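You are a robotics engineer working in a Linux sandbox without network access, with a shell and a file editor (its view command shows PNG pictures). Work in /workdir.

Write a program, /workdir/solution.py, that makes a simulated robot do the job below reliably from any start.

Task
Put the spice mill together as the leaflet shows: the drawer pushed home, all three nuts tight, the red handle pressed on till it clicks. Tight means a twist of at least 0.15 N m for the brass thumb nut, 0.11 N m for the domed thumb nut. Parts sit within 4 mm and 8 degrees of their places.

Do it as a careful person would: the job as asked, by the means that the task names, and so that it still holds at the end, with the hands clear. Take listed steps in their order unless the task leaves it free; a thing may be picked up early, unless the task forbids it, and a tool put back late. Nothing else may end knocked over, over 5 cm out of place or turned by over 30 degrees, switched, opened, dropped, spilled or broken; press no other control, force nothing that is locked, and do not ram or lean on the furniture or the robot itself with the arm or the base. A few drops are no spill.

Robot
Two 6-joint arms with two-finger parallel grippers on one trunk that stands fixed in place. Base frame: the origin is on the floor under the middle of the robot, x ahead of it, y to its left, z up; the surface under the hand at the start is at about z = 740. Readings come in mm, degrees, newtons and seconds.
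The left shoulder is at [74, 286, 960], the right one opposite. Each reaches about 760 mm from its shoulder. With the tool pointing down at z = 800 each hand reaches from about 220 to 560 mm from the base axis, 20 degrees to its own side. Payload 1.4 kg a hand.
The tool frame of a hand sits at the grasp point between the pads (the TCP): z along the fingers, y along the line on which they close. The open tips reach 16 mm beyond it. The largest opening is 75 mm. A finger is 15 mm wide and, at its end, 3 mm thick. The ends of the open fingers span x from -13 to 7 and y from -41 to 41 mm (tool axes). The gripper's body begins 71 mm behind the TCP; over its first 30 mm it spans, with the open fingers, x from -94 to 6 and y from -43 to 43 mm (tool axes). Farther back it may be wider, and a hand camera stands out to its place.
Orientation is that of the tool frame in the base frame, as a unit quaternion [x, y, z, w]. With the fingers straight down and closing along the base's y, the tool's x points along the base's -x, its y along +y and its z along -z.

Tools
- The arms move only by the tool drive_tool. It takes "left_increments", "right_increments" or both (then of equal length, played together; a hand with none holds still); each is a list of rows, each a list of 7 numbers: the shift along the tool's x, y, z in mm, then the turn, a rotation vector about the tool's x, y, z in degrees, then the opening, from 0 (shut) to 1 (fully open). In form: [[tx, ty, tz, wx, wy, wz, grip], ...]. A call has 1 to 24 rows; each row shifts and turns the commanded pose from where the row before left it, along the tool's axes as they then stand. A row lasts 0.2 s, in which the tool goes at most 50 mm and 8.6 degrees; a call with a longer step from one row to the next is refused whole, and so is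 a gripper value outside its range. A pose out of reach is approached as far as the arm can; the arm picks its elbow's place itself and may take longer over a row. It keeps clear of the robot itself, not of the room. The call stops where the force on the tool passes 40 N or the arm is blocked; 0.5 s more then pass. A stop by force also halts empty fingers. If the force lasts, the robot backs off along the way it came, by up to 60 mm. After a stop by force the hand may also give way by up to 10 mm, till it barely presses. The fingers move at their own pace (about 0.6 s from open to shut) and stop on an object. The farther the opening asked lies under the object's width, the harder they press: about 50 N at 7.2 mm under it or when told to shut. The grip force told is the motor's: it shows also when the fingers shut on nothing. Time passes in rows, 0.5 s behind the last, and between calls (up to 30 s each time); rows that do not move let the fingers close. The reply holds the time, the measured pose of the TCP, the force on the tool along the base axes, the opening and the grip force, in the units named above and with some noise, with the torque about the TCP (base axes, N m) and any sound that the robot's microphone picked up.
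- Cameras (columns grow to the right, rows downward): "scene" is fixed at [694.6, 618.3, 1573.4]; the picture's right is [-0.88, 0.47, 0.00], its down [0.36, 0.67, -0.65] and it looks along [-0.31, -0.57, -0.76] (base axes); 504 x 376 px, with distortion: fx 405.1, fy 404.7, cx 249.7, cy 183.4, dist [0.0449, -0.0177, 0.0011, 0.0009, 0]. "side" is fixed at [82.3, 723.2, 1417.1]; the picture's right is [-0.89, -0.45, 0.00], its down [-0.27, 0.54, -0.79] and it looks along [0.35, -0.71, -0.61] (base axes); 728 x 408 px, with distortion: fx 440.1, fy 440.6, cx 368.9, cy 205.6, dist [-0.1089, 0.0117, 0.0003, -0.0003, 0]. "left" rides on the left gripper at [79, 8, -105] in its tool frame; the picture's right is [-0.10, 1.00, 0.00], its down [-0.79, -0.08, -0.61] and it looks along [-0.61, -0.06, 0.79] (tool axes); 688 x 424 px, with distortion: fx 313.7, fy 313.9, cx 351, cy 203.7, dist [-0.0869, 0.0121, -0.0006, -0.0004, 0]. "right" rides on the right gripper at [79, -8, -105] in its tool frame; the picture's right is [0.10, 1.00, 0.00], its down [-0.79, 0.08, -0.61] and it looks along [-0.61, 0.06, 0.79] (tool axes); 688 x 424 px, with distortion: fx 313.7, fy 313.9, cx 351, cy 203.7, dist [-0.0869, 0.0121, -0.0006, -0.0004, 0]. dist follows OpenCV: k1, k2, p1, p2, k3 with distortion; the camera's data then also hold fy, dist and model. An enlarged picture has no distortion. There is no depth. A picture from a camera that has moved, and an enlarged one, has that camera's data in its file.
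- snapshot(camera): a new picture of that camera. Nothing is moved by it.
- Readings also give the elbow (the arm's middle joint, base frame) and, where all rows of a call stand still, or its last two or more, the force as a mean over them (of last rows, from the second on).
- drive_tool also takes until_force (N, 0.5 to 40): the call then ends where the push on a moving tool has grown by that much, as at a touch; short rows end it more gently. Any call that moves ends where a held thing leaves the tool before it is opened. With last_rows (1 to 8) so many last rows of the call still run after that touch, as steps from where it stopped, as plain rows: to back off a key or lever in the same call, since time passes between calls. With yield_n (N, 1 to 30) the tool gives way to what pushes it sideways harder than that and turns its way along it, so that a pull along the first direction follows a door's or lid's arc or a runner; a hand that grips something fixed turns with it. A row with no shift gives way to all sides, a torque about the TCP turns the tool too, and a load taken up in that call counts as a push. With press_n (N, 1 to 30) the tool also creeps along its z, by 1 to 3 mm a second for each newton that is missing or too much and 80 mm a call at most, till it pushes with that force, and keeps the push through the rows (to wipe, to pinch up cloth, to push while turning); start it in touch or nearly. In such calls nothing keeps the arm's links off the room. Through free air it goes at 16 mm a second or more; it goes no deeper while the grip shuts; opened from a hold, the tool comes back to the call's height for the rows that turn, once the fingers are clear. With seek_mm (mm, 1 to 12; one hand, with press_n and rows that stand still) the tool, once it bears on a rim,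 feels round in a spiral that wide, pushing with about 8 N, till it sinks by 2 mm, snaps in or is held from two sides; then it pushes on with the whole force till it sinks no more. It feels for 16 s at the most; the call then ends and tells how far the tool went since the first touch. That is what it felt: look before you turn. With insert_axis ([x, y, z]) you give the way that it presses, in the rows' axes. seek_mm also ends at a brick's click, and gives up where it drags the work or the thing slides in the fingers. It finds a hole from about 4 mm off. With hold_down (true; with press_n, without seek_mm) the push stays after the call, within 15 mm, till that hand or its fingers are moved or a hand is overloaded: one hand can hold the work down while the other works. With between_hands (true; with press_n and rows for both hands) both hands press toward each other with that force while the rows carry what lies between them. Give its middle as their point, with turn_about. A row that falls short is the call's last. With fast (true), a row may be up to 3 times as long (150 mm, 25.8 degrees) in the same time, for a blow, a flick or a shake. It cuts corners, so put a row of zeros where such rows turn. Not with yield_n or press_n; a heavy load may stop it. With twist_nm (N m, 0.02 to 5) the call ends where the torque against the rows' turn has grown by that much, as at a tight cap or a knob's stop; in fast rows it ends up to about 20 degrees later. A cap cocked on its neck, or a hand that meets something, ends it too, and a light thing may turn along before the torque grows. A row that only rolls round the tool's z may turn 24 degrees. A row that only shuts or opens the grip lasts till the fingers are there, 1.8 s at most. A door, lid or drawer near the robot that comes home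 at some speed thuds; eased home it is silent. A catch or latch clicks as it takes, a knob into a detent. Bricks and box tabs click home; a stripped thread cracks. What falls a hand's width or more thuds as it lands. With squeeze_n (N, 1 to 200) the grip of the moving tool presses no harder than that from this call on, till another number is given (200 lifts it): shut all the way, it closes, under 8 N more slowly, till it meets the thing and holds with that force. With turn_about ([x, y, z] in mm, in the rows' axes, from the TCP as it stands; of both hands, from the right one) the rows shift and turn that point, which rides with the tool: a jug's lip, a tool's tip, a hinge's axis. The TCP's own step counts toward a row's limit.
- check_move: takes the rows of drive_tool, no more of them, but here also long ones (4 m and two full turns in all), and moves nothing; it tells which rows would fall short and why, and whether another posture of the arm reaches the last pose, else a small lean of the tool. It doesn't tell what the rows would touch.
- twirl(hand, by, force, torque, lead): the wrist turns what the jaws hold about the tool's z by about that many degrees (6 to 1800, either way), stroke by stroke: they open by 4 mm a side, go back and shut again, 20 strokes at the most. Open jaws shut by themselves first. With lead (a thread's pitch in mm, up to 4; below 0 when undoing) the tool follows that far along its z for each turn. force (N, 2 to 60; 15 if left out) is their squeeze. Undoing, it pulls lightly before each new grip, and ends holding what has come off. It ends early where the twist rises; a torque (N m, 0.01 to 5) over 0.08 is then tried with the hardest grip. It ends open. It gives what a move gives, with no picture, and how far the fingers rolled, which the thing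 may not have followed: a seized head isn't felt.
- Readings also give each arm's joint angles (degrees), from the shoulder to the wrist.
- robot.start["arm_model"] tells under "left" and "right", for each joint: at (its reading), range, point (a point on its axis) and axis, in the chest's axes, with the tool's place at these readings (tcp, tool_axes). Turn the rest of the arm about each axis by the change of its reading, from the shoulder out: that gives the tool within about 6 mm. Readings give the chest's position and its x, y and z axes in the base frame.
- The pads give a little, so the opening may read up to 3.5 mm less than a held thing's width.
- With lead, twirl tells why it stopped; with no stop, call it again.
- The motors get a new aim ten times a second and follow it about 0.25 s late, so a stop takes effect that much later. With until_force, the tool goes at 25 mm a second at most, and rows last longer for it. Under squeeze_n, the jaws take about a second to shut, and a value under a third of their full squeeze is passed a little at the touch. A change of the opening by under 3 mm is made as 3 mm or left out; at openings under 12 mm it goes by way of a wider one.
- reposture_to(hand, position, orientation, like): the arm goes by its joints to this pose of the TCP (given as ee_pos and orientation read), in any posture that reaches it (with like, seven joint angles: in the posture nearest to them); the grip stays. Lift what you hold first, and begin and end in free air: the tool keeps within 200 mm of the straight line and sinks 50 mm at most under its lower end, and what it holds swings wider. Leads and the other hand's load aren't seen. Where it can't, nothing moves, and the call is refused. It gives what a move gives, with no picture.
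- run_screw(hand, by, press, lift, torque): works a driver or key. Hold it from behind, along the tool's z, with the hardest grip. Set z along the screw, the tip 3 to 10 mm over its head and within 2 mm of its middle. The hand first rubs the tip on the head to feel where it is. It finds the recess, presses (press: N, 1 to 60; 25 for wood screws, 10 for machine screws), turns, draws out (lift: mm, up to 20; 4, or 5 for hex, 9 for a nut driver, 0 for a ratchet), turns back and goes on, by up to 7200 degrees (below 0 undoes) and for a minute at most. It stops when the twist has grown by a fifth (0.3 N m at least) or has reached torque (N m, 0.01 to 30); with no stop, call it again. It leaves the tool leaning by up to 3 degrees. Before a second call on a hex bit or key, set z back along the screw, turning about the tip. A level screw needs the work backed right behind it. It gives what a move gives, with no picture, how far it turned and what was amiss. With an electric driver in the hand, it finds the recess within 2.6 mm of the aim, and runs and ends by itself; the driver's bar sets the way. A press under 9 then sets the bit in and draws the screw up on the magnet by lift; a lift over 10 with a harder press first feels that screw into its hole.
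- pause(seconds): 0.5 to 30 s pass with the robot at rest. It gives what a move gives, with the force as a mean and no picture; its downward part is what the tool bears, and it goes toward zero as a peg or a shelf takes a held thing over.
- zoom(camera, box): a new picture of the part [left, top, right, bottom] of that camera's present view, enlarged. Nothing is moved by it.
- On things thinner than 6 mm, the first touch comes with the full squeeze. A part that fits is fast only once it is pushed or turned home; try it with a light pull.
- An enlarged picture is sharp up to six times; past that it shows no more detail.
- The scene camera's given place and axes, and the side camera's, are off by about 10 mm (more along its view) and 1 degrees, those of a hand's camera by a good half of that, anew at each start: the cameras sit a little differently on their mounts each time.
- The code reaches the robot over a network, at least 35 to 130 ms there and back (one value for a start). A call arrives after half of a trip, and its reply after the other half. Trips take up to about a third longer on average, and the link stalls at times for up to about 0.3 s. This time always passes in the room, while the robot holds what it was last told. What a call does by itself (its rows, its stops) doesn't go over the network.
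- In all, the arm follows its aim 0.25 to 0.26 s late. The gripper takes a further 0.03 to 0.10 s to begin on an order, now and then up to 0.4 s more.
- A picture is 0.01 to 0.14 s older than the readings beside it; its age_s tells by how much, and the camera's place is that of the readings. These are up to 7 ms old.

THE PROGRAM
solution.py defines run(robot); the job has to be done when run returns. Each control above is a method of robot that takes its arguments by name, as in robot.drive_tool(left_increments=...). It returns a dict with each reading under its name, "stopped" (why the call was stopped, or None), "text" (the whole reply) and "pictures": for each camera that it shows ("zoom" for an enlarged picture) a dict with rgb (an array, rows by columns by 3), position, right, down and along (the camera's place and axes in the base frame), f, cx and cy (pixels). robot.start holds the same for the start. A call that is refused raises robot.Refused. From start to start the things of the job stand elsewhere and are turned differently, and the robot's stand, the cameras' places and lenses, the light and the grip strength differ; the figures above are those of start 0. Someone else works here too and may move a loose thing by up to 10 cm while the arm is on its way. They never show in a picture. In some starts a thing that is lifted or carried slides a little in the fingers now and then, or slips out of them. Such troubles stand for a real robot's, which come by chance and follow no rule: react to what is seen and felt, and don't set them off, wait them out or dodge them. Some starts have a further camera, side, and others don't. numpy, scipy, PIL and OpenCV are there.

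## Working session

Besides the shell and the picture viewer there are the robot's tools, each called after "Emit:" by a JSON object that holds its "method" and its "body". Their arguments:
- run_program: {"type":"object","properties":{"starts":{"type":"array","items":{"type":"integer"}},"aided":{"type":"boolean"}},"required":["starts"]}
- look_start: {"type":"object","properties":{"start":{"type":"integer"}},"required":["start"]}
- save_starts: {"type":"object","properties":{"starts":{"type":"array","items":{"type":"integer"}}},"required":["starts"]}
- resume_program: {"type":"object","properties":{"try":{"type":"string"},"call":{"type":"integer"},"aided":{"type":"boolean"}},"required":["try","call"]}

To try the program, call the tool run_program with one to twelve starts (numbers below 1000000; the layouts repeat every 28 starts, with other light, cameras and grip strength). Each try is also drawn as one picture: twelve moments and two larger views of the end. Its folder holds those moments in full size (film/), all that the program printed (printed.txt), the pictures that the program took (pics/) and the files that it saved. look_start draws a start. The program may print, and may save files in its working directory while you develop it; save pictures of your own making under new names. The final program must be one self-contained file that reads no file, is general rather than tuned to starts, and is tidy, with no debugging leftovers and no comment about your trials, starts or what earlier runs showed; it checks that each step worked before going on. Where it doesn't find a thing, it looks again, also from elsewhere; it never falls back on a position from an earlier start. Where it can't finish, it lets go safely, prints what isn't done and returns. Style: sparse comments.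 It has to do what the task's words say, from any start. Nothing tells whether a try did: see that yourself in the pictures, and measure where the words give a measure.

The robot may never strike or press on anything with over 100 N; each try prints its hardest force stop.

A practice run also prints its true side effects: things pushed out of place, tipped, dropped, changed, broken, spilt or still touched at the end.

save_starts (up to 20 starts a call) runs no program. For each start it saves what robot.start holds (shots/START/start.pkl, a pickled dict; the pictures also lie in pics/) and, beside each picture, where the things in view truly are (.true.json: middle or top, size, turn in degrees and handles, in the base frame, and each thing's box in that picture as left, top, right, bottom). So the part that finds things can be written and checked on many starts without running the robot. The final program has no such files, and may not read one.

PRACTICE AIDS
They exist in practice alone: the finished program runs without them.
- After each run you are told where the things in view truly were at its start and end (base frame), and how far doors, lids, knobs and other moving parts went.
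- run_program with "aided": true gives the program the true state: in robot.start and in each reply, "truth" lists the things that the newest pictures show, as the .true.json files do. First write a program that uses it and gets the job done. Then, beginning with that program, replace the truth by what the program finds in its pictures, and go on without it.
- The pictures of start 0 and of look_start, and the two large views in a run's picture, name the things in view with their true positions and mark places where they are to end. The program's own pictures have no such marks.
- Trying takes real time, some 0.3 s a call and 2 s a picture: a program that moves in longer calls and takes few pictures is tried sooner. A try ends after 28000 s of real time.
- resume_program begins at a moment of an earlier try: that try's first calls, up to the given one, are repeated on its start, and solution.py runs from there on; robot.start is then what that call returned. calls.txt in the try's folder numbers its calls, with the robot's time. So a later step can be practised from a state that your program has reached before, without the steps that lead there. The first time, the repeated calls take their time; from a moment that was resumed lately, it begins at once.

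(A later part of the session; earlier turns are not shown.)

```bash
cd /workdir; cat src/a_core.py
```

```text
"""Assembles the spice mill. Lengths are in mm, angles in degrees, poses are 4x4 matrices."""
import collections
import functools
import itertools

import cv2
import numpy as np
from scipy.spatial import cKDTree

TABLE = 740.0
UP = np.array([0.0, 0.0, 1.0])


class Trouble(Exception):
    """A step did not work out."""


# ---------------------------------------------------------------- geometry

def rot(v):
    return cv2.Rodrigues(np.radians(np.asarray(v, float)))[0]


def rotvec(R):
    return np.degrees(cv2.Rodrigues(np.ascontiguousarray(R[:3, :3]))[0].ravel())


def frame(p=(0, 0, 0), R=None):
    T = np.eye(4)
    T[:3, 3] = p
    if R is not None:
        T[:3, :3] = R
    return T


def shift(x=0.0, y=0.0, z=0.0):
    return frame((x, y, z))


def turn(x=0.0, y=0.0, z=0.0):
    return frame(R=rot((x, y, z)))


def twist(x):
    return frame(x[:3], rot(x[3:]))


def inv(T):
    return frame(-T[:3, :3].T @ T[:3, 3], T[:3, :3].T)


def apply(T, P):
    return np.asarray(P, float) @ T[:3, :3].T + T[:3, 3]


def moved(T, d):
    return frame(T[:3, 3] + d, T[:3, :3])


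def blend(A, B, t):
    return frame(A[:3, 3] + t * (B[:3, 3] - A[:3, 3]), A[:3, :3] @ rot(t * rotvec(A[:3, :3].T @ B[:3, :3])))


def norm(v):
    return float(np.linalg.norm(v))


def unit(v):
    return np.asarray(v, float) / np.maximum(np.linalg.norm(v, axis=-1, keepdims=True), 1e-9)


def wrap(a, period=360.0):
    return (a + period / 2) % period - period / 2


def heading(v):
    return float(np.degrees(np.arctan2(v[1], v[0])))


def direction(a):
    return np.array([np.cos(np.radians(a)), np.sin(np.radians(a)), 0.0])


def angle(u, v):
    return float(np.degrees(np.arccos(np.clip(unit(u) @ unit(v), -1, 1))))


def standing(p, yaw=0.0):
    return frame(p, rot((0, 0, yaw)))


def level(pose, height):
    """The pose, set upright at a height."""
    return standing((*pose[:2, 3], height), heading(pose[:2, 0] + (pose[1, 1], -pose[0, 1])))


def pointing(p, yaw, lean=0.0):
    """Tool pose with the fingers down, leaning towards yaw; the camera is on the other side."""
    return frame(p, rot((0, 0, yaw)) @ rot((0, 180 - lean, 0)))


def quaternion_matrix(q):
    v, s = np.array(q[:3], float), norm(q[:3])
    return rot(unit(v) * np.degrees(2 * np.arctan2(s, q[3])))


OUTPOSTS = np.array([*itertools.product((-94, 7), (-45, 45), (-120, -59)), (84, 0, -117), (0, 30, 16), (0, -30, 16)])  # of a hand


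class Kinematics:
    """Closed-form model of one arm. Angles: azimuth, shoulder, elbow, wrist pitch, wrist yaw, roll."""

    def __init__(self, model, chest):
        point, at = np.array(model['point']) + chest, model['at']
        self.sign = np.sign(model['axis'][0][2])
        self.base = np.array([*point[0, :2], point[1, 2]])
        self.out = norm(point[1, :2] - point[0, :2])
        self.upper, self.fore = norm(point[3] - point[1]), norm(point[4] - point[3])
        self.bend = at[1] + at[3] - angle(point[4] - point[3], UP)
        link = direction(self.sign * at[0]) * np.sin(np.radians(sum(at[1:5]))) + UP * np.cos(np.radians(sum(at[1:5])))
        self.link = (point[5] - point[4]) @ link
        self.tcp = np.array(model['tool_axes']) @ (np.array(model['tcp']) + chest - point[4] - self.link * link)
        self.tcp[1] = 0.0
        ends = np.array(model['range'])[[0, 1, 3, 4, 5, 6]] - np.array([0, 0, 0, 0, 90, 0])[:, None]
        self.limits = np.sort(ends * np.array([self.sign, 1, 1, 1, self.sign, self.sign])[:, None], axis=1)

    def plane(self, a):
        """Elbow, wrist pitch axis and wrist centre as (outwards, up) from the base."""
        t = np.radians([a[1], a[1] + a[2] - self.bend, a[1] + a[2] + a[3]])
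        steps = np.c_[np.sin(t), np.cos(t)] * np.array([[self.upper], [self.fore], [self.link]])
        return np.cumsum(steps, axis=0) + (self.out, 0)

    def forward(self, a):
        r, z = self.plane(a)[2]
        R = rot((0, 0, a[0])) @ rot((0, a[1] + a[2] + a[3], 0)) @ rot((a[4], 0, 0)) @ rot((0, 0, a[5]))
        return frame(self.base + r * direction(a[0]) + z * UP + R @ self.tcp, R)

    def inverse(self, T):
        w = T[:3, 3] - T[:3, :3] @ self.tcp - self.base
        azimuth = heading(w)
        R = rot((0, 0, -azimuth)) @ T[:3, :3]
        pitch = np.arctan2(R[0, 2], R[2, 2]) % (2 * np.pi)
        r, z = norm(w[:2]) - self.out - self.link * np.sin(pitch), w[2] - self.link * np.cos(pitch)
        c = (r * r + z * z - self.upper ** 2 - self.fore ** 2) / (2 * self.upper * self.fore)
        if abs(c) > 1.02:
            return None
        c = min(max(c, -1), 1)
        elbow = np.arccos(c)
        shoulder = np.arctan2(r, z) - np.arctan2(self.fore * np.sin(elbow), self.upper + self.fore * c)
        shoulder, elbow, pitch, yaw, roll = np.degrees(
            [shoulder, elbow, pitch, -np.arcsin(np.clip(R[1, 2], -1, 1)), np.arctan2(R[1, 0], R[1, 1])])
        return np.array([azimuth, shoulder, elbow + self.bend, pitch - shoulder - elbow - self.bend, yaw, roll])

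    def slack(self, a):
        """Degrees to the nearest joint limit or to a stretched elbow."""
        return min((a - self.limits[:, 0]).min(), (self.limits[:, 1] - a).min(), a[2] - self.bend - 18)

    def clearance(self, a):
        """Room between the hand and the robot's own shelf and the arm's foot."""
        x, y, z = apply(self.forward(a), OUTPOSTS).T
        shelf = np.maximum(np.maximum(x - 175, z - 870), np.abs(y) - 450)
        return min(shelf.min(), np.maximum(np.hypot(x - self.base[0], y - self.base[1]) - 75, z - 1070).min())

    def levers(self, a):
        """Levers by which the arm's weight bends its joints."""
        elbow, pitch, wrist = self.plane(a)[:, 0]
        pitch_sine, yaw_sine = np.sin(np.radians([a[1] + a[2] + a[3], a[4]]))
        hand = wrist + 45 * pitch_sine
        sideways = yaw_sine * np.cos(np.radians(a[1] + a[2] + a[3]))
        return np.array([0, (elbow + pitch - 500) / 500, (hand - elbow - 250) / 250, (hand - pitch) / 100, sideways, 0])


# ---------------------------------------------------------------- pictures

def gradient_tensor(image):
    """Squared relative colour gradient: its two doubled-angle parts and its size."""
    scale = 1 / (4 * (image.mean(2, keepdims=True) + 40))
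    gx, gy = cv2.Sobel(image, -1, 1, 0) * scale, cv2.Sobel(image, -1, 0, 1) * scale
    return np.dstack([(gx * gx - gy * gy).sum(2), 2 * (gx * gy).sum(2), (gx * gx + gy * gy).sum(2)])


class View:
    """A picture and the pose of the camera that took it."""

    def __init__(self, picture):
        self.rgb = picture['rgb']
        self.size = np.array(self.rgb.shape[1::-1])
        self.f = np.array([picture['f'], picture.get('fy', picture['f'])])
        self.centre = np.array([picture['cx'], picture['cy']])
        self.dist = np.array(picture.get('dist', np.zeros(5)), float)
        u, _, vt = np.linalg.svd(np.array([picture['right'], picture['down'], picture['along']]).T)
        self.pose = self.given = frame(picture['position'], u @ vt)
        self.blocks = []

    @functools.lru_cache(12)
    def level(self, k):
        """The smoothed picture, halved k times."""
        return cv2.pyrDown(self.level(k - 1)) if k else cv2.GaussianBlur(self.rgb.astype(np.float32), (0, 0), 0.7)

    @functools.lru_cache(6)
    def gradient(self, k):
        return gradient_tensor(self.level(k))

    def project(self, P):
        d = apply(inv(self.pose), P)
        ahead = d[..., 2:] > 1
        p = d[..., :2] / np.where(ahead, d[..., 2:], 1)
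        r2 = (p * p).sum(-1, keepdims=True)
        if self.dist.any():
            k1, k2, p1, p2 = self.dist[:4]
            p = p * (1 + k1 * r2 + k2 * r2 * r2 + 2 * (p @ (p2, p1))[..., None]) + r2 * (p2, p1)
        return np.where(ahead & (r2 < 2.5), p * self.f + self.centre, -1e4)

    def rays(self, uv):
        """Directions in the camera's own axes."""
        p = (np.asarray(uv, float).reshape(-1, 1, 2) - self.centre) / self.f
        p = cv2.undistortPointsIter(p, np.eye(3), self.dist, None, None, (3, 30, 1e-7))[:, 0]
        return np.c_[p, np.ones(len(p))]

    def inside(self, uv, margin=0):
        return ((uv >= margin) & (uv <= self.size - 1 - margin)).all(-1)

    def clear(self, margin):
        """Mask of the pixels that lie at least so far from the gripper."""
        uv = np.mgrid[:self.size[1]:4, :self.size[0]:4][::-1].transpose(1, 2, 0) + 1.5
        covered = hidden(self.pose[:3, 3], apply(self.pose, 400 * self.rays(uv)), self.blocks).reshape(uv.shape[:2])
        return cv2.erode(cv2.resize(np.uint8(~covered), self.size), np.ones((2 * margin + 1,) * 2))

    def sample(self, image, uv):
        return cv2.remap(image, uv.astype(np.float32), None, cv2.INTER_LINEAR, borderMode=cv2.BORDER_REPLICATE)


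# ---------------------------------------------------------------- one hand

SOFTNESS = np.array([0.72, 0.72, 0.72, 5.5, 5.5, 5.5])  # degrees for each N m
FRICTION = np.array([0.16, 0.27, 0.26, 0.22, 0.13, 0.15])  # degrees by which a moving joint trails


class Hand:
    """One arm with its gripper and camera. Poses going in and out are true ones, not readings."""

    def __init__(self, robot, name):
        self.robot, self.name, self.reply = robot, name, robot.start
        self.kin = Kinematics(robot.start['arm_model'][name], np.array(robot.start['chest position']))
        self.offsets = np.zeros(6)
        self.sag = np.zeros(6)
        self.root = self.tip = np.eye(4)
        self.lens = View(robot.start['pictures'][name])
        self.camera = self.nominal = inv(self.reading) @ self.lens.given
        self.lead, self.trim, self.lever = np.zeros(6), np.zeros(6), np.zeros(3)
        self.restart()
        self.adrift = False
        self.grip, self.bears, self.held, self.heard = 1.0, 0.0, 0.0, ''
        self.part = self.load = self.taken = self.other = None

    @property
    def reading(self):
        return frame(self.reply[self.name + '_ee_pos'], quaternion_matrix(self.reply[self.name + '_orientation']))

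    @property
    def pose(self):
        return self.true(self.reading)

    @property
    def width(self):
        return self.reply[self.name + '_grip_width']

    @property
    def force(self):
        return np.array(self.reply[self.name + '_contact_force'])

    @property
    def squeezes(self):
        return self.reply[self.name + '_finger_force'] > 10

    def true(self, reading, play=0.0):
        a = self.kin.inverse(reading)
        return reading if a is None else self.pose_at(a + (0, 0, 0, 0, play, 0))

    def pose_at(self, a):
        return self.root @ self.kin.forward(a + self.offsets + self.sag * self.kin.levers(a)) @ self.tip

    def angles(self, T):
        """The joint readings at which the tool is truly at T, or None."""
        a = self.kin.inverse(inv(self.root) @ T @ inv(self.tip))
        return None if a is None else a - self.offsets - self.sag * self.kin.levers(a - self.offsets)

    def slack(self, T):
        a = self.angles(T)
        slack = -99.0 if a is None else self.kin.slack(a)
        return slack if slack < 0 else min(slack, self.kin.slack(a + self.offsets) + 1, self.kin.clearance(a) / 3 - 2)

    def reach(self, T):
        a = self.angles(T)
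        if a is None:
            raise Trouble('a pose is out of the %s arm\'s reach' % self.name)
        return a

    def give(self, a):
        """How far the soft joints are bent by the force that the hand bears."""
        heights = np.array([apply(self.kin.forward(a + e), self.lever)[2] for e in (np.zeros(6), *np.eye(6) * 0.1)])
        return self.trim + SOFTNESS * np.degrees((heights[1:] - heights[0]) * 10) * self.borne / 1000

    def drive(self, path, lead=True, grips=None, **options):
        """Plays one row for each set of joint angles, allowing for friction and load."""
        rows, most = [], 20 if options.get('fast') else 8.4
        for a, self.grip in zip(path, grips or [self.grip] * len(path)):
            self.lead = np.clip(self.lead + 2 * (a - self.goal), -FRICTION, FRICTION) * lead
            self.borne += np.clip(self.bears - self.borne, -2, 2)
            self.goal, aim = a, self.kin.forward(a + self.lead - self.give(a))
            step = inv(self.aim) @ aim
            for k in range(int(max(norm(step[:3, 3]) / 48, norm(rotvec(step)) / most)) + 1, 0, -1):
                step = inv(self.aim) @ blend(self.aim, aim, 1 / k)
                rows.append([*step[:3, 3].round(1).tolist(), *rotvec(step).round(2).tolist(), float(self.grip)])
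                self.aim = self.aim @ twist(rows[-1][:6])
        for k in range(0, len(rows), 24):
            self.reply = self.robot.drive_tool(**{self.name + '_increments': rows[k:k + 24]}, **options)
            self.heard += str(self.reply.get('heard') or '')
            if self.reply['stopped']:
                self.other.reply = self.reply
                self.other.restart()
                self.restart()
                if 'torque' in self.reply['stopped']:
                    return
                raise Trouble('the %s hand was %s' % (self.name, self.reply['stopped']))
            if 'out of reach' in self.reply['text']:
                self.restart()
                raise Trouble('the %s hand fell short' % self.name)

    def restart(self):
        """Takes up the command where the robot has left it."""
        self.aim, self.borne, self.adrift = self.reading, 0.0, True
        self.goal = self.kin.inverse(self.aim)

    def regain(self):
        """After a stop the command is known only roughly. The arm shows it when it comes to rest in free air."""
        if self.adrift:
            self.sway(self.goal, 4.0)
            self.aim, self.adrift = self.kin.forward(self.kin.inverse(self.reading) - self.give(self.goal)), False
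            note('regain', (self.reading - self.kin.forward(self.goal))[:3, 3])
            self.drive([self.goal] * 2)

    def line(self, T, step=25.0):
        """Moves straight to T and eases into it."""
        start = self.pose_at(self.goal)
        count = int(max(norm(T[:3, 3] - start[:3, 3]) / step, norm(rotvec(inv(start) @ T)) / 7)) + 1
        shares = [*np.linspace(0, 1, count + 1)[1:-1], 1 - 0.3 / count, 1.0]
        self.drive([self.reach(blend(start, T, t)) for t in shares])

    def sway(self, a, swing):
        """Ends at some joint angles with a dying sway, which shakes the joints out of their friction."""
        T = self.pose_at(a)
        outwards = unit((T[:3, 3] - self.kin.base) * (1, 1, 0))
        way = self.reach(moved(T, outwards * -1.1 + np.cross(UP, outwards) * 0.8 - UP * 0.3)) - self.reach(T)
        self.drive([a - way * swing * k for k in (1, -0.82, 0.67, -0.55, 0.42, -0.32, 0.25, -0.15, 0.07, 0)], False)

    def settle(self, T, tolerance=0.7, tries=3, swing=4.0):
        """Comes to rest at T."""
        for _ in range(tries):
            if norm(T[:3, 3] - self.pose[:3, 3]) < tolerance and norm(rotvec(inv(T) @ self.pose)) < 1:
                break
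            self.sway(self.reach(T), swing)
            self.trim = np.clip(self.trim + 0.6 * (self.kin.inverse(self.reading) - self.goal), -1.5, 1.5)

    def bear(self, force=0.0, point=None):
        """From the next move on, allows for so much upward force at a point, which then rides with the tool."""
        self.bears = force
        if point is not None:
            self.lever = apply(inv(self.pose), point)

    def press(self, force, point=None):
        """Bears down on what the hand holds or touches, or eases off, by degrees."""
        self.bear(force, point)
        self.drive([self.goal] * int(abs(force - self.borne) / 2 + 2.5))

    def fingers(self, width):
        self.grip = float(np.clip(width / 75, 0, 1))
        for _ in range(3):
            self.drive([self.goal] * 2)
            if self.squeezes if width == 0 else abs(self.width - 75 * self.grip) < 3:
                break

    def pinch(self, width):
        """Shuts the fingers. Tells whether they hold something of the given width."""
        self.fingers(0)
        return abs(self.width + 1 - width) < 3

    def look(self, points=None, pad=6.0):
        """Takes a picture, enlarged round the given points if there are any."""
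        if points is None:
            picture = self.robot.snapshot(camera=self.name)['pictures'][self.name]
        else:
            self.lens.pose = self.pose @ self.camera
            uv = self.lens.project(points)
            reach = pad * self.lens.f[0] / norm(np.mean(points, axis=0) - self.lens.pose[:3, 3])
            low, high = np.clip([uv.min(0) - reach, uv.max(0) + reach], 0, self.lens.size)
            half = self.lens.size / 2 * np.clip(((high - low) / self.lens.size).max(), 1 / 6, 0.98)
            middle = np.clip((low + high) / 2, half, self.lens.size - half)
            box = [int(round(v)) for v in (*(middle - half), *(middle + half))]
            picture = self.robot.zoom(camera=self.name, box=box)['pictures']['zoom']
        view = View(picture)
        view.hand, view.width, view.reading = self, self.width, view.given @ inv(self.nominal)
        return self.locate(view)

    def locate(self, view, pose=None):
        view.pose = self.true(view.reading) @ self.camera if pose is None else pose
        view.tool = view.pose @ inv(self.camera)
        view.blocks = [gripper(view.width).at(view.tool)]
        return view

    def ascent(self, a, height):
        """Joint angles on the way up to a height. The tool leans outwards only where it has to."""
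        path = [a]
        while self.pose_at(a)[2, 3] < height and len(path) < 40:
            b = self.angles(moved(self.pose_at(a), 12 * UP))
            a = b if b is not None and self.kin.slack(b) > min(2, self.kin.slack(a)) else a - (0, 1.5, 0, 0, 0, 0)
            path.append(a)
        return path

    def rise(self, by):
        self.drive(self.ascent(self.goal, self.pose_at(self.goal)[2, 3] + by - 6))

    def steps(self, path, size):
        """Joint angles along a path, so close that the tool goes no farther than size from one to the next."""
        found = []
        for a, b in zip(path, path[1:]):
            A, B = self.kin.forward(a), self.kin.forward(b)
            count = int(np.ceil(max(norm(B[:3, 3] - A[:3, 3]), 4.7 * np.abs(b - a).max(), 5 * norm(rotvec(inv(A) @ B))) / size))
            found += [a + (b - a) * (k + 1) / count for k in range(count)]
        return found

    def swing(self, path):
        """Moves through a list of joint angles."""
        way = [self.goal]
        way += self.steps(way + path, 38) or path[-1:]
        way.insert(-1, 0.3 * way[-2] + 0.7 * way[-1])
        self.drive(way[1:])
```

```bash
cd /workdir; cat src/d_shapes.py src/e_bench.py
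```

```text
# ---------------------------------------------------------------- the gripper and the parts

FINGER = np.array([(-70, -90, 2.5, 24), (-50.1, -61.4, 2.5, 23.86), (-30, -46.9, 2.2, 15.61), (-10.4, -28.5, 0.58, 7.64), (16, -6.4, 0, 2.84)])
HOUSINGS = np.array([((-94, -45, -120), (7, 45, -59)), ((-80, -36, -150), (-8, 36, -120)), ((-134, -90, -230), (46, 90, -140)),
                     ((66, -25, -131), (103, 25, -93)), ((-14, -15, -135), (70, 15, -105))], float)
HALF_HOUSINGS = np.ptp(HOUSINGS, axis=1)[..., None] / 2
AROUND = range(0, 360, 15)
LEANS = (-20, -10, 0, 10, 18, 26, 34, 42, 46, 49)
SIDEWAYS = (-90, -60, -50, 50, 60, 75, 90)
UNDER = (-105, -75, 55, 105, 120, 128, 135)


def finger_pair(width):
    rings = np.array([[(6, inner, z), (6, outer, z), (3 + back / 2, outer, z), (back, inner + 2, z), (back, inner, z)]
                      for z, back, inner, outer in FINGER]) + (0, width / 2, 0)
    return solid(rings), solid(rings[:, ::-1] * (1, -1, 1))


def gripper(width):
    return Shape(*finger_pair(width), block((-94, 7), (-45, 45), (-100, -59)))


def gripper_distance(P, shut, opened):
    """Least distance of points (columns, in the tool frame) from the hand, with the fingers anywhere between two widths."""
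    x, y, z = P
    back, outer = np.interp(z, FINGER[:, 0], FINGER[:, 1]), np.interp(z, FINGER[:, 0], FINGER[:, 3])
    finger = np.max([z - 16, -80 - z, x - 6, 0.77 * (back - x), shut / 2 - abs(y), 0.93 * (abs(y) - opened / 2 - outer)], axis=0)
    return min(finger.min(initial=25), (np.abs(P - HOUSINGS.mean(1)[..., None]) - HALF_HOUSINGS).max(1).min(initial=25))


@functools.lru_cache(8)
def gripper_corners(width):
    tips = [(x, side * (width / 2 + y), z) for z, back, inner, outer in FINGER[[0, 4]] for x in (back, 6) for y in (0, outer) for side in (1, -1)]
    return np.array(tips + [corner for box in HOUSINGS for corner in itertools.product(*box.T)])


def surface_points(piece, spacing=4.0):
    points, faces = piece
    a, b, c = points[faces.T]
    size = np.cumsum(np.linalg.norm(np.cross(b - a, c - a), axis=1) / 2 + 1e-9)
    chosen = np.searchsorted(size, np.arange(0, size[-1], spacing ** 2))
    shares = np.random.default_rng(0).dirichlet((0.6, 0.6, 0.6), len(chosen))
    return np.einsum('nk,nkj->nj', shares, points[faces[chosen]])


def disc_profile(inner, outer, height, inside, outside):
    """A ring with chamfers of the given sizes."""
    lower = [(inner, inside), (inner + inside, 0), (outer - outside, 0), (outer, outside)]
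    return lower + [(r, height - z) for r, z in lower[::-1]]


def peg(radius, low, high, T):
    return lathe([(0, low), (radius, low), (radius, high - 0.8), (radius - 0.8, high), (0, high)], T, 14)


def rim(radius, height, T=np.eye(4)):
    """The edge of a hole in a flat top."""
    return lathe([(radius, height), (radius + 0.01, height), (radius, height + 0.02)], T)


Grip = collections.namedtuple('Grip', 'pose width lean')


def grips(point, width, floor, beyond=5.0, yaws=AROUND, leans=LEANS):
    """Tool poses that pinch a part at a point, with the tips past it but above the floor."""
    found = []
    for yaw, lean in itertools.product(yaws, leans):
        room = (point[2] - floor - 6.2 * abs(np.sin(np.radians(lean)))) / np.cos(np.radians(min(abs(lean), 85)))
        found.append(Grip(pointing(point, yaw, lean) @ shift(z=np.clip(room, 1.5, beyond) - 16), width, lean))
    return found


def round_grips(height, width, floor, beyond, length):
    """Grips across a round part from all sides, and from end to end, for when it lies."""
    ends = [Grip(shift(z=length / 2) @ turn(z=yaw) @ turn(x=side * 90) @ shift(z=min(beyond, width / 5) - 16), length, side * 270)
            for yaw in range(0, 360, 6) for side in (1, -1)]
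    return grips((0, 0, height), width, floor, beyond, leans=LEANS + SIDEWAYS + UNDER + (-120,)) + ends


def head_grips(width, length):
    """Grips across a round part that stands on its head."""
    return [Grip(shift(z=length) @ turn(y=180) @ pose, width, lean - 180)
            for pose, _, lean in grips((0, 0, 8), width, 1.8, 5, leans=(0, 18, 34, 42, 46, 50, 55))]


# Colours as the logarithms of green, of red over green and of blue over green.
WALNUT, PINE, STEEL, IRON = (4.1, 0.34, -0.29), (4.55, 0.25, -0.36), (4.5, 0.08, -0.1), (3.75, 0.01, -0.02)
BRASS, WHITE, RED, GREEN, CREAM = (4.45, 0.28, -1.04), (4.95, 0.05, -0.09), (3.9, 0.95, -0.11), (4.6, -0.12, -0.19), (5.1, 0.08, -0.12)


class Part:
    """A thing of the job. Its origin is at the foot of its axis; once it is on the mill, seat is its pose there."""

    def __init__(self, name, pieces, colour, weight=0.0, grips=(), spin=True, flips=False, polished=False):
        self.name, self.shape, self.colour, self.weight = name, Shape(*pieces), colour, weight
        self.grips, self.spin, self.flips, self.polished = grips, spin, flips, polished
        self.cloud = surface_points(self.shape.at(np.eye(4)))
        self.box = np.array([self.shape.points.min(0), self.shape.points.max(0)])
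        self.height, self.radius = self.box[1, 2], np.linalg.norm(self.shape.points[:, :2], axis=1).max()
        self.pose = self.seat = self.last = None

    @property
    def middle(self):
        return apply(self.pose, self.box.mean(0))

    @property
    def mesh(self):
        return self.shape.at(self.pose)

    def reversed(self, T):
        """A pose, turned end for end."""
        return T @ shift(z=self.height) @ turn(x=180)

    def corners(self, T):
        return apply(T, list(itertools.product(*self.box.T)))


STUDS = (shift(-54, 54), shift(54, -54))
CRANK = shift(z=147) @ turn(z=-90)
DROOPING = CRANK @ shift(11) @ turn(y=3) @ shift(-11)
PIN = shift(88)
HANDLE = PIN @ shift(z=5)
DRAWER = shift(-62.2, 0, 12)


def make_parts():
    turns = (np.eye(4), turn(z=180))
    body = [block((-64, 72), (-72, 72), (0, 12), 2), block((-70.2, 70.2), (-70.2, 70.2), (66, 76), 6.5),
            block((-62.2, 62), (47.4, 61.8), (12, 66)), block((-62.2, 62), (-61.8, -47.4), (12, 66)),
            block((50, 61.9), (-47.4, 47.4), (12, 66)), block((-62.1, -50), (-47.4, 47.4), (50.4, 66)),
            rim(20.5, 76), *(peg(2.85, 76, 100.2, T) for T in STUDS)]
    drawer = [block((-7.7, 0), (-52.8, 52.8), (0, 41.3), 1),
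              block((0, 100.2), (-46.1, 46.1), (0, 2, 33.4, 35, 36, 36, 35, 33.4, 4.4), 3, (1, 0, 0, 0.4, 1.8, 3.5, 4.9, 5.3, 5.3)),
              lathe([(0, 0), (4.7, 0), (4.7, 6.3), (8.8, 9.2), (8.8, 18.7), (7.3, 20.2), (0, 20.2)], shift(-7.7, 0, 21.2) @ turn(y=-90), 16)]
    hopper = [lathe([(25.5, 0), (31.05, 0), (31.05, 13), (29.2, 13), (41.9, 35.8), (38.8, 35.8), (25.5, 13)], sides=36),
              lathe([(4.2, 34.5), (10.1, 34.5), (10.1, 49.3), (9.4, 50), (5.7, 50), (4.2, 48.5)], sides=20),
              *(block((9, 41), (-4, 4), (34.4, 38.2), T=T) for T in turns), *(block((28, 88), (-12.05, 12.05), (0, 3.5), 6.3, T=T) for T in turns),
              *(rim(3.55, 3.5, T @ shift(76.4)) for T in turns)]
    crank = [lathe([(4.1, 0), (11.03, 0), (11.03, 15.1), (10.33, 15.8), (5.05, 15.8), (4.1, 14.85)]), block((8, 95.8), (-6.7, 6.7), (0, 5), 1),
             peg(2.92, 5, 22.6, PIN)]
    ring = [(14.7, 0), (19, 0), (20, 1), (20, 16), (24.5, 16), (24.5, 27), (23.5, 28), (18.95, 28), (14.7, 15.8)]
    spindle = [(0, 0), (3, 0), (3, 10), (13.5, 10), (8, 29.3), (3.93, 29.3), (3.93, 109.7), (2.85, 110.4), (2.85, 122.8), (2.05, 123.6), (0, 123.6)]
    nut = [(3.3, 0), (7.7, 0), (7.7, 7.3), (11.25, 7.3), (11.25, 19.3), (11, 20), (4.16, 20), (3.3, 19.15)]
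    wheel = [(4.47, 0), (16.7, 0), (16.7, 8.55), (16.58, 9), (5.28, 9), (4.47, 8.2)]
    dome = [(3.2, 0.8), (4.05, 0), (10.4, 0), (10.9, 0.5), (10.9, 13.7), (10.65, 13.9), (10, 16.7), (8.05, 19.7), (4.8, 22), (0, 23), (0, 10), (3.2, 10)]
    handle = [(3, 1.5), (4.5, 0), (8.9, 0), (12.92, 10), (13, 18), (11.96, 26), (7.85, 31.2), (4, 32.6), (0, 33), (0, 19), (3, 19)]
    walls = [g for y in (43.5, -43.5) for g in grips((45, y, 30), 5.3, 0, 10, (0, 180))]
    walls += grips((-1.2, -20, 33), 13, 0, 8, (90,)) + grips((-1.2, 20, 33), 13, 0, 8, (270,))
    ledges = [g for y in (45.3, -45.3) for g in grips((0, y, 72), 51.5, 0, 6, (0, 180))]
    washer = [lathe(disc_profile(3.55, 10.5, 3, 0.6, 0.5))]
    flat = [Grip(pointing((0, 0, 1), yaw, lean) @ shift(-min(lean / 3, 4), 0, -16), 21, lean) for yaw in AROUND for lean in (1, 12, 24)]
    parts = [Part('body', body, WALNUT, 0, ledges, spin=False),
             Part('spindle', [lathe(spindle, sides=16)], STEEL, 1.05, grips((0, 0, 98), 7.9, 0, 12) + grips((0, 0, 80), 7.9, 0, 3, leans=SIDEWAYS + UNDER)),
             Part('crank', crank, IRON, 0.8, grips((0, 0, 12), 22, 6, 6), spin=False),
             *(Part(which + ' washer', washer, STEEL, 0.07, grips((0, 0, 2), 21, -2.5, 3) + flat, flips=True) for which in ('first', 'second')),
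             Part('hopper', hopper, IRON, 3, grips((0, 0, 46), 20.2, 39.5, 7), spin=False),
             Part('drawer', drawer, PINE, 1, walls, spin=False),
             Part('wheel', [lathe(wheel, sides=36)], BRASS, 0.6, round_grips(6, 33.6, 1.8, 4.2, 9), flips=True),
             *(Part(which + ' brass nut', [lathe(nut)], BRASS, 0.5, round_grips(14, 22.8, 6, 6, 20) + head_grips(22.8, 20))
               for which in ('first', 'second')),
             Part('handle', [lathe(handle, sides=24)], RED, 0.15, round_grips(16, 26, 2, 7, 33)),
             Part('ring burr', [lathe(ring, sides=36)], STEEL, 1.5, round_grips(23.5, 49, 17.5, 6, 28) + head_grips(49, 28)),
             Part('domed nut', [lathe(dome)], STEEL, 0.5, round_grips(9, 22, 2.5, 5.5, 23), polished=True),
             Part('spacer', [lathe(disc_profile(4.42, 8.02, 12, 0.82, 0.5))], WHITE, 0.02, round_grips(7.5, 16, 2, 4, 12), flips=True)]
    parts[0].cloud = parts[0].cloud[np.hypot(*parts[0].cloud.T[:2]) > 20.4]
    return {part.name: part for part in parts}


# ---------------------------------------------------------------- the bench and the ways across it

Option = collections.namedtuple('Option', 'cost hand grip tool pose')
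HOVER = 42.0
REGRASP = 5.0
NOTHING = np.zeros((0, 3))


def holders(green, cream):
    """Meshes of the pegs, the cup and the rests that are fixed to the boards."""
    pegs = [lathe([(0, 0), (7, 0), (7, 8), (2.2, 8), (2.2, 14), (0, 14)], cream @ shift(-110, y), 14) for y in (-20, 40)]
    cup = lathe([(0, 0), (21, 0), (21, 29), (15.5, 29), (15.5, 2), (0, 2)], cream @ shift(100, -105))
    rests = [block((7, 43), (y - 4.5, y + 4.5), (0, 9), T=green) for y in (72.5, 20.5)]
    return [*pegs, cup, block((77, 123), (-128, -82), (0, 5), 4, T=cream), *rests]


def lying(part, spot, yaw):
    """Pose of a round part on its side, with its top towards yaw."""
    return standing(spot + UP * part.radius, yaw) @ turn(y=90) @ shift(z=-part.height / 2)


def cheapest(takes, puts):
    """The cheapest pair of a way to take a part and a way to put it that share their grip."""
    return min(((takes[key].cost + puts[key].cost, takes[key], puts[key]) for key in takes if key in puts),
               key=lambda pair: pair[0], default=(np.inf, None, None))


class Bench:
    """Knows where everything stands and where there is room for the hands."""

    def __init__(self, robot):
        self.hands = [Hand(robot, name) for name in ('left', 'right')]
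        self.hands[0].other, self.hands[1].other = self.hands[::-1]
        self.parts = make_parts()
        self.body = self.parts['body']
        self.body.seat = np.eye(4)
        self.boards, self.holders, self.fixed = [], [], NOTHING
        self.reserved = self.blocked = self.clutter = NOTHING
        self.shunned, self.tours, self.troubles = [], 0, (Trouble, robot.Refused)

    def set_boards(self, green, cream):
        """Takes the poses of the boards' tops. The leaflet leans behind them and the table ends before them."""
        self.boards, self.holders = [green, cream], holders(green, cream)
        self.centre = (green[:3, 3] + cream[:3, 3]) / 2 * (1, 1, 0) + TABLE * UP
        side = np.linspace(-150, 150, 61)
        edge = np.array([p for s in side for e in (-150, 150) for p in ((s, e, 0), (e, s, 0))])
        leaflet = [self.centre + (168 + 0.56 * z, y, z) for z in range(0, 270, 9) for y in range(-216, 217, 9)]
        self.fixed = np.vstack([*(apply(T, edge) for T in self.boards), *map(surface_points, self.holders), leaflet])

    def homes(self, part):
        """Where a part lies if it is in its holder."""
        green, cream = self.boards
        return {'spindle': [cream @ shift(100, -105, 2)], 'crank': [green @ shift(25, 90.5, 9) @ turn(z=-90)],
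                'washer': [cream @ shift(-110, y, 8) for y in (-20, 40)]}.get(part.name.split()[-1], [])

    def floor(self, P):
        on_board = sum((np.maximum(np.abs((P - T[:3, 3]) @ T[:3, :2]) - 130, 0) ** 2) @ (1, 1) < 400 for T in self.boards)
        return TABLE + 10 * np.minimum(on_board, 1)

    def placed(self, *but):
        """The parts whose place is known and that no hand holds."""
        return [p for p in self.parts.values() if p.pose is not None and p not in but and all(h.part is not p for h in self.hands)]

    def mill(self):
        return [part for part in self.parts.values() if part.seat is not None]

    def set_mill(self, pose):
        for part in self.mill():
            part.pose = pose @ part.seat

    def lose(self, part, last):
        part.last = last
        for gone in self.mill() if part is self.body else [part]:
            gone.pose = None

    def safe_height(self):
        """Above this the hands are clear of the parts whose place is not known."""
        tops = [part.height + (0 if part.seat is None else part.seat[2, 3]) for part in self.parts.values() if part.pose is None]
        return TABLE + 40 + max(tops, default=-np.inf)

    def cloud(self, *but):
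        return np.vstack([self.fixed, self.clutter, self.blocked, *(apply(part.pose, part.cloud) for part in self.placed(*but))])

    def gap(self, tool, cloud, shut, opened):
        """Room between the gripper and its surroundings. The finger tips may come close to the table."""
        corners, back = apply(tool, gripper_corners(opened)), inv(moved(tool, 3 * UP))
        x, y, z = P = back[:3, :3] @ cloud.T + back[:3, 3:]
        P = P.compress((np.abs(x + 15) < 140) & (np.abs(y) < np.where(z > -115, 70, 110)) & (np.abs(z + 105) < 145), axis=1)
        above = corners[:, 2] - self.floor(corners)
        above[8:16] *= 6 if above[8:16].min() > 0 else 1
        return min(above.min(), gripper_distance(P, shut, opened))

    def travel(self, hand, goal):
        """Moves a hand by the lowest way that is free."""
        start, end, hand.trim = hand.goal, hand.reach(goal), np.zeros(6)
        cloud, widths = self.cloud(), sorted((hand.width, hand.width if hand.part else hand.grip * 75))
        tree = cKDTree(cloud)

        def room(a):
            tool = hand.pose_at(a)
            gap = min(self.gap(tool, cloud, *widths), hand.kin.clearance(a))
            if hand.part:
                P = apply(tool @ hand.load, hand.part.cloud[::len(hand.part.cloud) // 300 + 1])
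                gap = min(gap, (P[:, 2] - self.floor(P)).min(), tree.query(P, distance_upper_bound=30)[0].min() - 2)
            return tool[:3, 3], gap

        ends = [room(start), room(end)]
        best = (-np.inf, None)
        lowest = max(self.safe_height(), 830 * (norm(ends[0][0] - ends[1][0]) > 120))
        for height in (lowest, *(height for height in (830, 860, 895, 930, 970, 1015, 1060) if height > lowest)):
            path = [start, hand.ascent(start, height)[-1], hand.ascent(end, height)[-1], end]
            spare = 0.0
            for here, free in map(room, hand.steps(path, 14)):
                spare = min(spare, free - min(15, *(0.6 * gap - 1 + 0.08 * norm(here - at) for at, gap in ends)))
                if spare < best[0]:
                    break
            best = max(best, (spare, path), key=lambda way: way[0])
            if spare >= 0:
                break
        note('tight way', best[0], np.array([g for _, g in ends]), ' < '.join(f.name for f in _tb.extract_stack()[-2:-5:-1])) if best[0] < -2 else 0
        if best[0] < -12:
            raise Trouble('there is no free way for the %s hand' % hand.name)
        hand.swing(best[1][1:])
        hand.regain()

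    def park(self, hand):
        rest = pointing((250, -hand.kin.sign * 440, 990), -hand.kin.sign * 20)
        if norm(hand.pose[:3, 3] - rest[:3, 3]) > 40:
            self.travel(hand, rest)

    def use(self, hand):
        self.park(hand.other)

    def options(self, part, poses, away=HOVER * UP, leans=None, tip=0.0, grips=None):
        """For each hand and kind of grip, the best way to hold a part at one of the poses and to move it away.
        With tip, a part held from the side may stand that far askew."""
        reachable, found = [], {}
        for pose, (number, grip) in itertools.product(poses, enumerate(grips or part.grips)):
            if leans is not None and grip.lean not in leans:
                continue
            if tip and abs(grip.lean) > 45:
                heel = pose @ turn(z=heading(grip.pose[:3, 1]) - 90)
                pose = moved(heel @ turn(y=np.sign(grip.lean) * tip) @ inv(heel) @ pose, UP * part.radius * np.sin(np.radians(tip)))
            tool = pose @ grip.pose
            if abs(tool[2, 1]) > 0.32 or tool[2, 2] > 0.05:
                continue
            for hand in self.hands:
                slack = hand.slack(moved(tool, away))
                if slack > 2 and (slack := min(slack, hand.slack(tool))) > 2:
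                    cost = 5 / slack + (angle(tool[:3, 2], -UP) / 45) ** 2 + 20 * tool[2, 1] ** 2 + abs(hand.angles(tool)[5]) / 300
                    cost += sum(1.5 for T in self.shunned if norm((T - tool)[:3, 3]) < 80 and norm(rotvec(inv(T) @ tool)) < 20)
                    reachable.append(((hand.name, grip.lean if part.spin else number), Option(cost, hand, grip, tool, pose)))
        cloud = self.cloud(part)
        cloud = cloud[np.linalg.norm(cloud - poses[0][:3, 3], axis=1) < 330]
        for key, option in sorted(reachable, key=lambda item: item[1].cost):
            if key in found and found[key].cost < option.cost + 0.25:
                continue
            width = option.grip.width
            gap = gripper_distance(apply(inv(option.grip.pose), part.cloud).T, width + 12, width + 12) + 3
            for share in (0, 0.25, 0.55, 1):
                if gap > 2.5:
                    gap = min(gap, self.gap(moved(option.tool, away * share), cloud, width, width + 12))
            cost = option.cost + 12 / max(gap, 1) ** 1.5
            if gap > 2.5 and (key not in found or cost < found[key].cost):
                found[key] = option._replace(cost=cost)
        return found

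    def spots(self, part, things):
        """Free, level places for a part, in reach of the hands and apart from each other."""
        grid = self.centre + [(x, y, 0) for x in range(-160, 101, 15) for y in range(-450, 451, 15)]
        grid[:, 2] = self.floor(grid)
        size = np.ptp(part.box, axis=0)[:2].max() / 2
        level = np.all([self.floor(grid + (min(size, 35) + 12) * direction(a)) == grid[:, 2] for a in range(0, 360, 30)], axis=0)
        room = things.query(grid[:, :2])[0] - size
        reach = np.array([np.linalg.norm((grid - hand.kin.base)[:, :2], axis=1) for hand in self.hands])
        cost = np.maximum(reach - ((470,), (420,)), 0).T @ (0.1, 0.4) + np.maximum(260 - reach, 0).sum(0) - np.minimum(room, 75)
        found = []
        for k in np.argsort(cost):
            if level[k] and room[k] > (22 if part.spin else 0) and all(norm(grid[k] - spot) > 85 for spot in found):
                found.append(grid[k])
        return found[:6 if part.spin else 4]

    def rests(self, part, avoid):
        """Places and attitudes in which a part can be left: for each, the ways to put it there and to take it again."""
        things = np.vstack([self.cloud(part), *avoid])
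        things = cKDTree(things[things[:, 2] > TABLE + 11, :2])
        found, upright = [], max(pose[2, 2] for pose in self.attitudes(part)) > 0.7
        if part.name == 'spindle':
            return [(self.options(part, self.homes(part)),) * 2]
        for spot in self.spots(part, things):
            for yaw in (0,) if part.spin else range(0, 360, 30):
                pose = standing(spot, yaw) @ frame(-part.box.mean(0) * (1, 1, 0))
                if things.query(apply(pose, part.cloud)[:, :2])[0].min() > 9:
                    takes = self.options(part, [pose])
                    tipped = {} if upright else self.options(part, [pose], leans=SIDEWAYS, tip=16)
                    found.append(({**{key: o._replace(cost=o.cost + 1.5) for key, o in tipped.items()}, **takes}, takes))
            poses = [] if upright or not part.spin else [lying(part, spot, yaw) for yaw in range(0, 360, 45)]
            for pose in poses + [part.reversed(standing(spot))] * (bool(poses) and int(part.pose[2, 2] < -0.7)):
                found.append((self.options(part, [pose]),) * 2)
        return found

    def attitudes(self, part):
        """The part's pose, in each of the forms that look alike."""
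        pose = part.pose
        if part.spin and abs(pose[2, 2]) < 0.7:
            pose = pose @ turn(z=heading(-pose[2, :3]))
        return [pose, part.reversed(pose)] if part.flips else [pose]

    def ease(self, part):
        return min((option.cost for option in self.options(part, self.attitudes(part)).values()), default=np.inf)

    def route(self, part, goals):
        """The first move on the best way to one of the goals: how to take the part, how to put it, and whether that is all."""
        here = self.options(part, self.attitudes(part))
        cost, take, put = cheapest(here, goals or {})
        best = (cost, take, put, True)
        if here and cost > REGRASP + 2:
            rests = self.rests(part, [self.reserved] if goals is None else [])
            onward = [cheapest(takes, goals)[0] if goals is not None else cheapest(takes, takes)[0] / 4 for _, takes in rests]
            for _ in range(2 * (goals is not None)):
                onward = [min(rest, *(cheapest(takes, puts)[0] + REGRASP + more for (puts, _), more in zip(rests, onward)))
                          for (_, takes), rest in zip(rests, onward)]
            for (puts, _), rest in zip(rests, onward):
                cost, take, put = cheapest(here, puts)
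                best = min(best, (cost + REGRASP + rest, take, put, False), key=lambda way: way[0])
        if best[1] is None or best[0] == np.inf:
            raise Trouble('no grip can move the %s' % part.name)
        return best[1:]
```

```bash
cd /workdir; awk '/===== step 18/{f=1} f' runs/033_start61/out.txt | cut -c1-190 | head -70
```

```text
[708 1352s] ===== step 18 press the handle on
[710 1357s] regain [-1.08 -0.83 -9.72]
[712 1358s] mill [0.73] [ 0.05 -0.39 -0.05] [ 0.15 -0.04  2.41]
[712 1358s] crank 0.69 -90.43 [  0.09  -0.3  147.56] droop 2.39 2
[712 1358s] route handle right -50 1.92 2.18 True [ 351.65 -156.17  893.19] 1.0
[714 1363s] either way handle 0.82 0.34
[714 1363s] examine handle [0.82] [ 451.22 -288.76  762.18] [ 0.18 -0.69 -0.62] 0.0
[719 1372s] pick handle right -50 off [ 0.27  0.15 -0.23] width 24.8
[722 1380s] load handle [0.82] (array([-0.56,  0.1 , -0.06]), array([0.13, 0.2 , 0.15]))
[722 1380s] mill [0.71] [-2.35  0.67  0.06] [0.12 0.09 0.33]
[726 1386s] load handle [0.79] (array([-0.01,  0.  , -0.04]), array([ 0.09, -0.29,  0.18]))
[726 1386s] mill [0.66] [0.36 0.04 0.59] [ 0.04 -0.14 -0.22]
[726 1386s] above [ 0.93 -0.18 17.99]
[730 1395s] load handle [0.8] (array([-0.02,  0.  ,  0.04]), array([-0.02, -0.04,  0.12]))
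[730 1395s] mill [0.68] [ 0.65 -0.08  0.48] [ 0.08 -0.14 -0.1 ]
[730 1395s] above [-0.22  0.01 18.82]
[731 1397s] sink 8 [-0.56 -1.85  5.95]
[732 1398s] sink 1 [-0.45 -1.49 -1.66]
[733 1398s] mill [0.7] [ 0.23 -0.04 -0.38] [-0.06  0.24 -0.07]
[733 1398s] crank 0.5 -91.68 [  0.31  -0.31 147.49] droop 3.8 37
[737 1404s] mill [0.81] [ 0.38 -0.64 -0.27] [0.03 0.06 0.1 ]
[737 1404s] crank 0.54 -73.53 [  0.34  -0.17 147.46] droop 4.18 37
[738 1404s] mill [0.7] [-0.76  0.28 -0.25] [0.09 0.21 0.04]
[738 1404s] on mill handle 0.1 [ 25.53 -85.03 149.64] [0.05 0.06 0.03]
[742 1413s] mill [0.54] [ 1.89  0.69 -0.26] [ 0.29 -0.03  0.05]
[742 1413s] on mill handle 0.19 [ 25.32 -85.24 147.53] [ 0.59 -0.62 -0.05]
[742 1413s] on mill handle 0.16 [ 24.8  -85.25 153.72] [ 0.53 -1.02 -0.13]
[742 1413s] on mill handle 0.17 [ 24.62 -85.39 165.36] [ 0.7  -1.66 -0.21]
[742 1413s] TROUBLE Trouble('the handle is not on its seat') stack:2179 < fit_handle:2187 < attempt:2225
[752 1426s] either way handle 0.33 0.26
[752 1426s] either way handle 0.22 0.19
[752 1426s] either way handle 0.25 0.19
[752 1426s] either way handle 0.26 0.24
[752 1426s] either way handle 0.28 0.24
[756 1436s] examine handle [0.07 0.07] [ 588.03 -582.5   754.07] [10.1   6.85  0.97] -0.0
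[760 1441s] examine handle [0.07 0.06] [ 595.9  -606.99  752.74] [-15.38  -2.05  -0.5 ] 0.0
[762 1443s] examine handle [0.08 0.09] [ 656.94 -638.57  756.92] [-5.51 -6.23  3.75] 1.0
[766 1448s] examine handle [0.05 0.05] [ 648.35 -365.05  753.12] [0.24 4.54 0.18] 0.0
[808 1508s] either way handle 0.4 0.3
[808 1508s] either way handle 0.26 0.25
[808 1508s] either way handle 0.23 0.19
[808 1508s] either way handle 0.21 0.21
[810 1524s] examine handle [0.06 0.09] [ 575.37 -763.92  753.21] [6.82 4.45 0.17] 0.0
[812 1526s] examine handle [0.08 0.1 ] [ 618.7  -824.27  753.21] [ 2.56  5.56 -3.76] 0.0
[814 1527s] examine handle [0.1  0.12] [ 627.   -800.44  753.11] [ 0.04 -2.86 -3.08] 0.0
[816 1529s] examine handle [0.05 0.08] [ 609.07 -755.52  752.96] [ 0.54 -8.22 -3.69] -0.0
[819 1539s] mill [0.72] [-1.84  0.93 -0.2 ] [0.16 0.07 0.22]
[819 1539s] crank 0.57 -90.86 [ -0.08  -0.41 147.77] droop 2.52 3
[861 1602s] either way handle 0.32 0.28
[861 1602s] either way handle 0.37 0.27
[861 1602s] either way handle 0.21 0.2
[863 1616s] examine handle [0.06 0.09] [ 575.76 -763.98  753.35] [5.25 7.08 0.09] 0.0
[865 1617s] examine handle [0.05 0.08] [ 593.66 -779.34  752.52] [ 2.14  6.37 -3.87] 0.0
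[867 1619s] examine handle [0.03 0.05] [ 587.06 -790.76  752.89] [-6.8   2.44 -0.21] -0.0
[869 1621s] examine handle [0.06 0.05] [ 602.22 -785.5   756.36] [8.07 3.16 0.13] 1.0
[869 1621s] TROUBLE Trouble('the handle is nowhere to be seen') find:1494 < stack:2151 < fit_handle:2187 < attempt:2225
[874 1630s] mill [0.75] [ 1.61  0.49 -0.19] [ 0.24 -0.12 -0.11]
[874 1630s] crank 0.65 -92.09 [ -0.23  -0.57 147.8 ] droop 2.32 2
[916 1689s] either way handle 0.32 0.28
[916 1689s] either way handle 0.29 0.26
[916 1689s] either way handle 0.25 0.21
[916 1689s] either way handle 0.22 0.23
[916 1689s] either way handle 0.24 0.2
[916 1689s] either way handle 0.28 0.24
[918 1703s] examine handle [0.09 0.09] [ 618.55 -824.7   753.17] [ 1.92  5.1  -3.8 ] -0.0
[920 1704s] examine handle [0.05 0.06] [ 594.19 -800.13  756.25] [ 3.22 -6.49  3.12] 1.0
[922 1706s] examine handle [0.06 0.13] [ 627.57 -765.03  753.54] [13.1   3.52 -2.81] -0.0
[924 1708s] examine handle [0.04 0.09] [ 637.4  -797.04  752.88] [ 6.36 14.31 -0.25] -0.0
[924 1708s] TROUBLE Trouble('the handle is nowhere to be seen') find:1494 < stack:2151 < fit_handle:2187 < attempt:2225
[929 1717s] mill [0.74] [-0.18  0.09 -0.03] [ 0.18 -0.01 -0.12]
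```

```bash
cd /workdir; cat dm.py; ls runs/033_start61 | head; ls runs/033_start61/* | grep -E '7(3|4)[0-9]' | head -20; python3 dm.py 033_start61 730 743 3
```

```text
import sys,glob,os,numpy as np,cv2
# dm.py run lo hi [cols]: debug pictures and plain ones between two calls
r,lo,hi=sys.argv[1],int(sys.argv[2]),int(sys.argv[3]);cols=int(sys.argv[4]) if len(sys.argv)>4 else 3
D={}
sys.path.insert(0,'dev');from off import load_calls
import pickle
base=int(sys.argv[5]) if len(sys.argv)>5 else None
for k,(n,a,x) in enumerate(load_calls('runs/'+r)):
    if base is not None and k and x.get('pictures'): D[k+base]=[p['file'] for p in x['pictures'].values()]
for f in sorted(glob.glob(f'runs/{r}/d*.jpg')):
    k=int(os.path.basename(f)[1:5]);D[k]=[x for x in D.get(k,[]) if x.endswith('jpg')]+[f]
fs=[f for k in sorted(D) if lo<=k<=hi for f in D[k]]
w=1500//cols;h=w*424//688
ims=[cv2.resize(cv2.imread(f),(w,h),interpolation=cv2.INTER_AREA) for f in fs]
while len(ims)%cols: ims.append(ims[0]*0)
cv2.imwrite('/tmp/a.png',np.vstack([np.hstack(ims[k:k+cols]) for k in range(0,len(ims),cols)]))
calls.pkl
calls.txt
d0048_001.jpg
d0064_002.jpg
d0078_003.jpg
d0093_004.jpg
d0101_005.jpg
d0105_006.jpg
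d0119_007.jpg
d0119_008.jpg
runs/033_start61/d0730_079.jpg
runs/033_start61/d0733_080.jpg
runs/033_start61/d0737_081.jpg
runs/033_start61/d0738_082.jpg
runs/033_start61/d0742_083.jpg
runs/033_start61/d0742_084.jpg
runs/033_start61/d0742_085.jpg
06_735s.png
730_zoom.json
730_zoom.png
732_zoom.json
732_zoom.png
734_zoom.json
734_zoom.png
743_zoom.json
743_zoom.png
```

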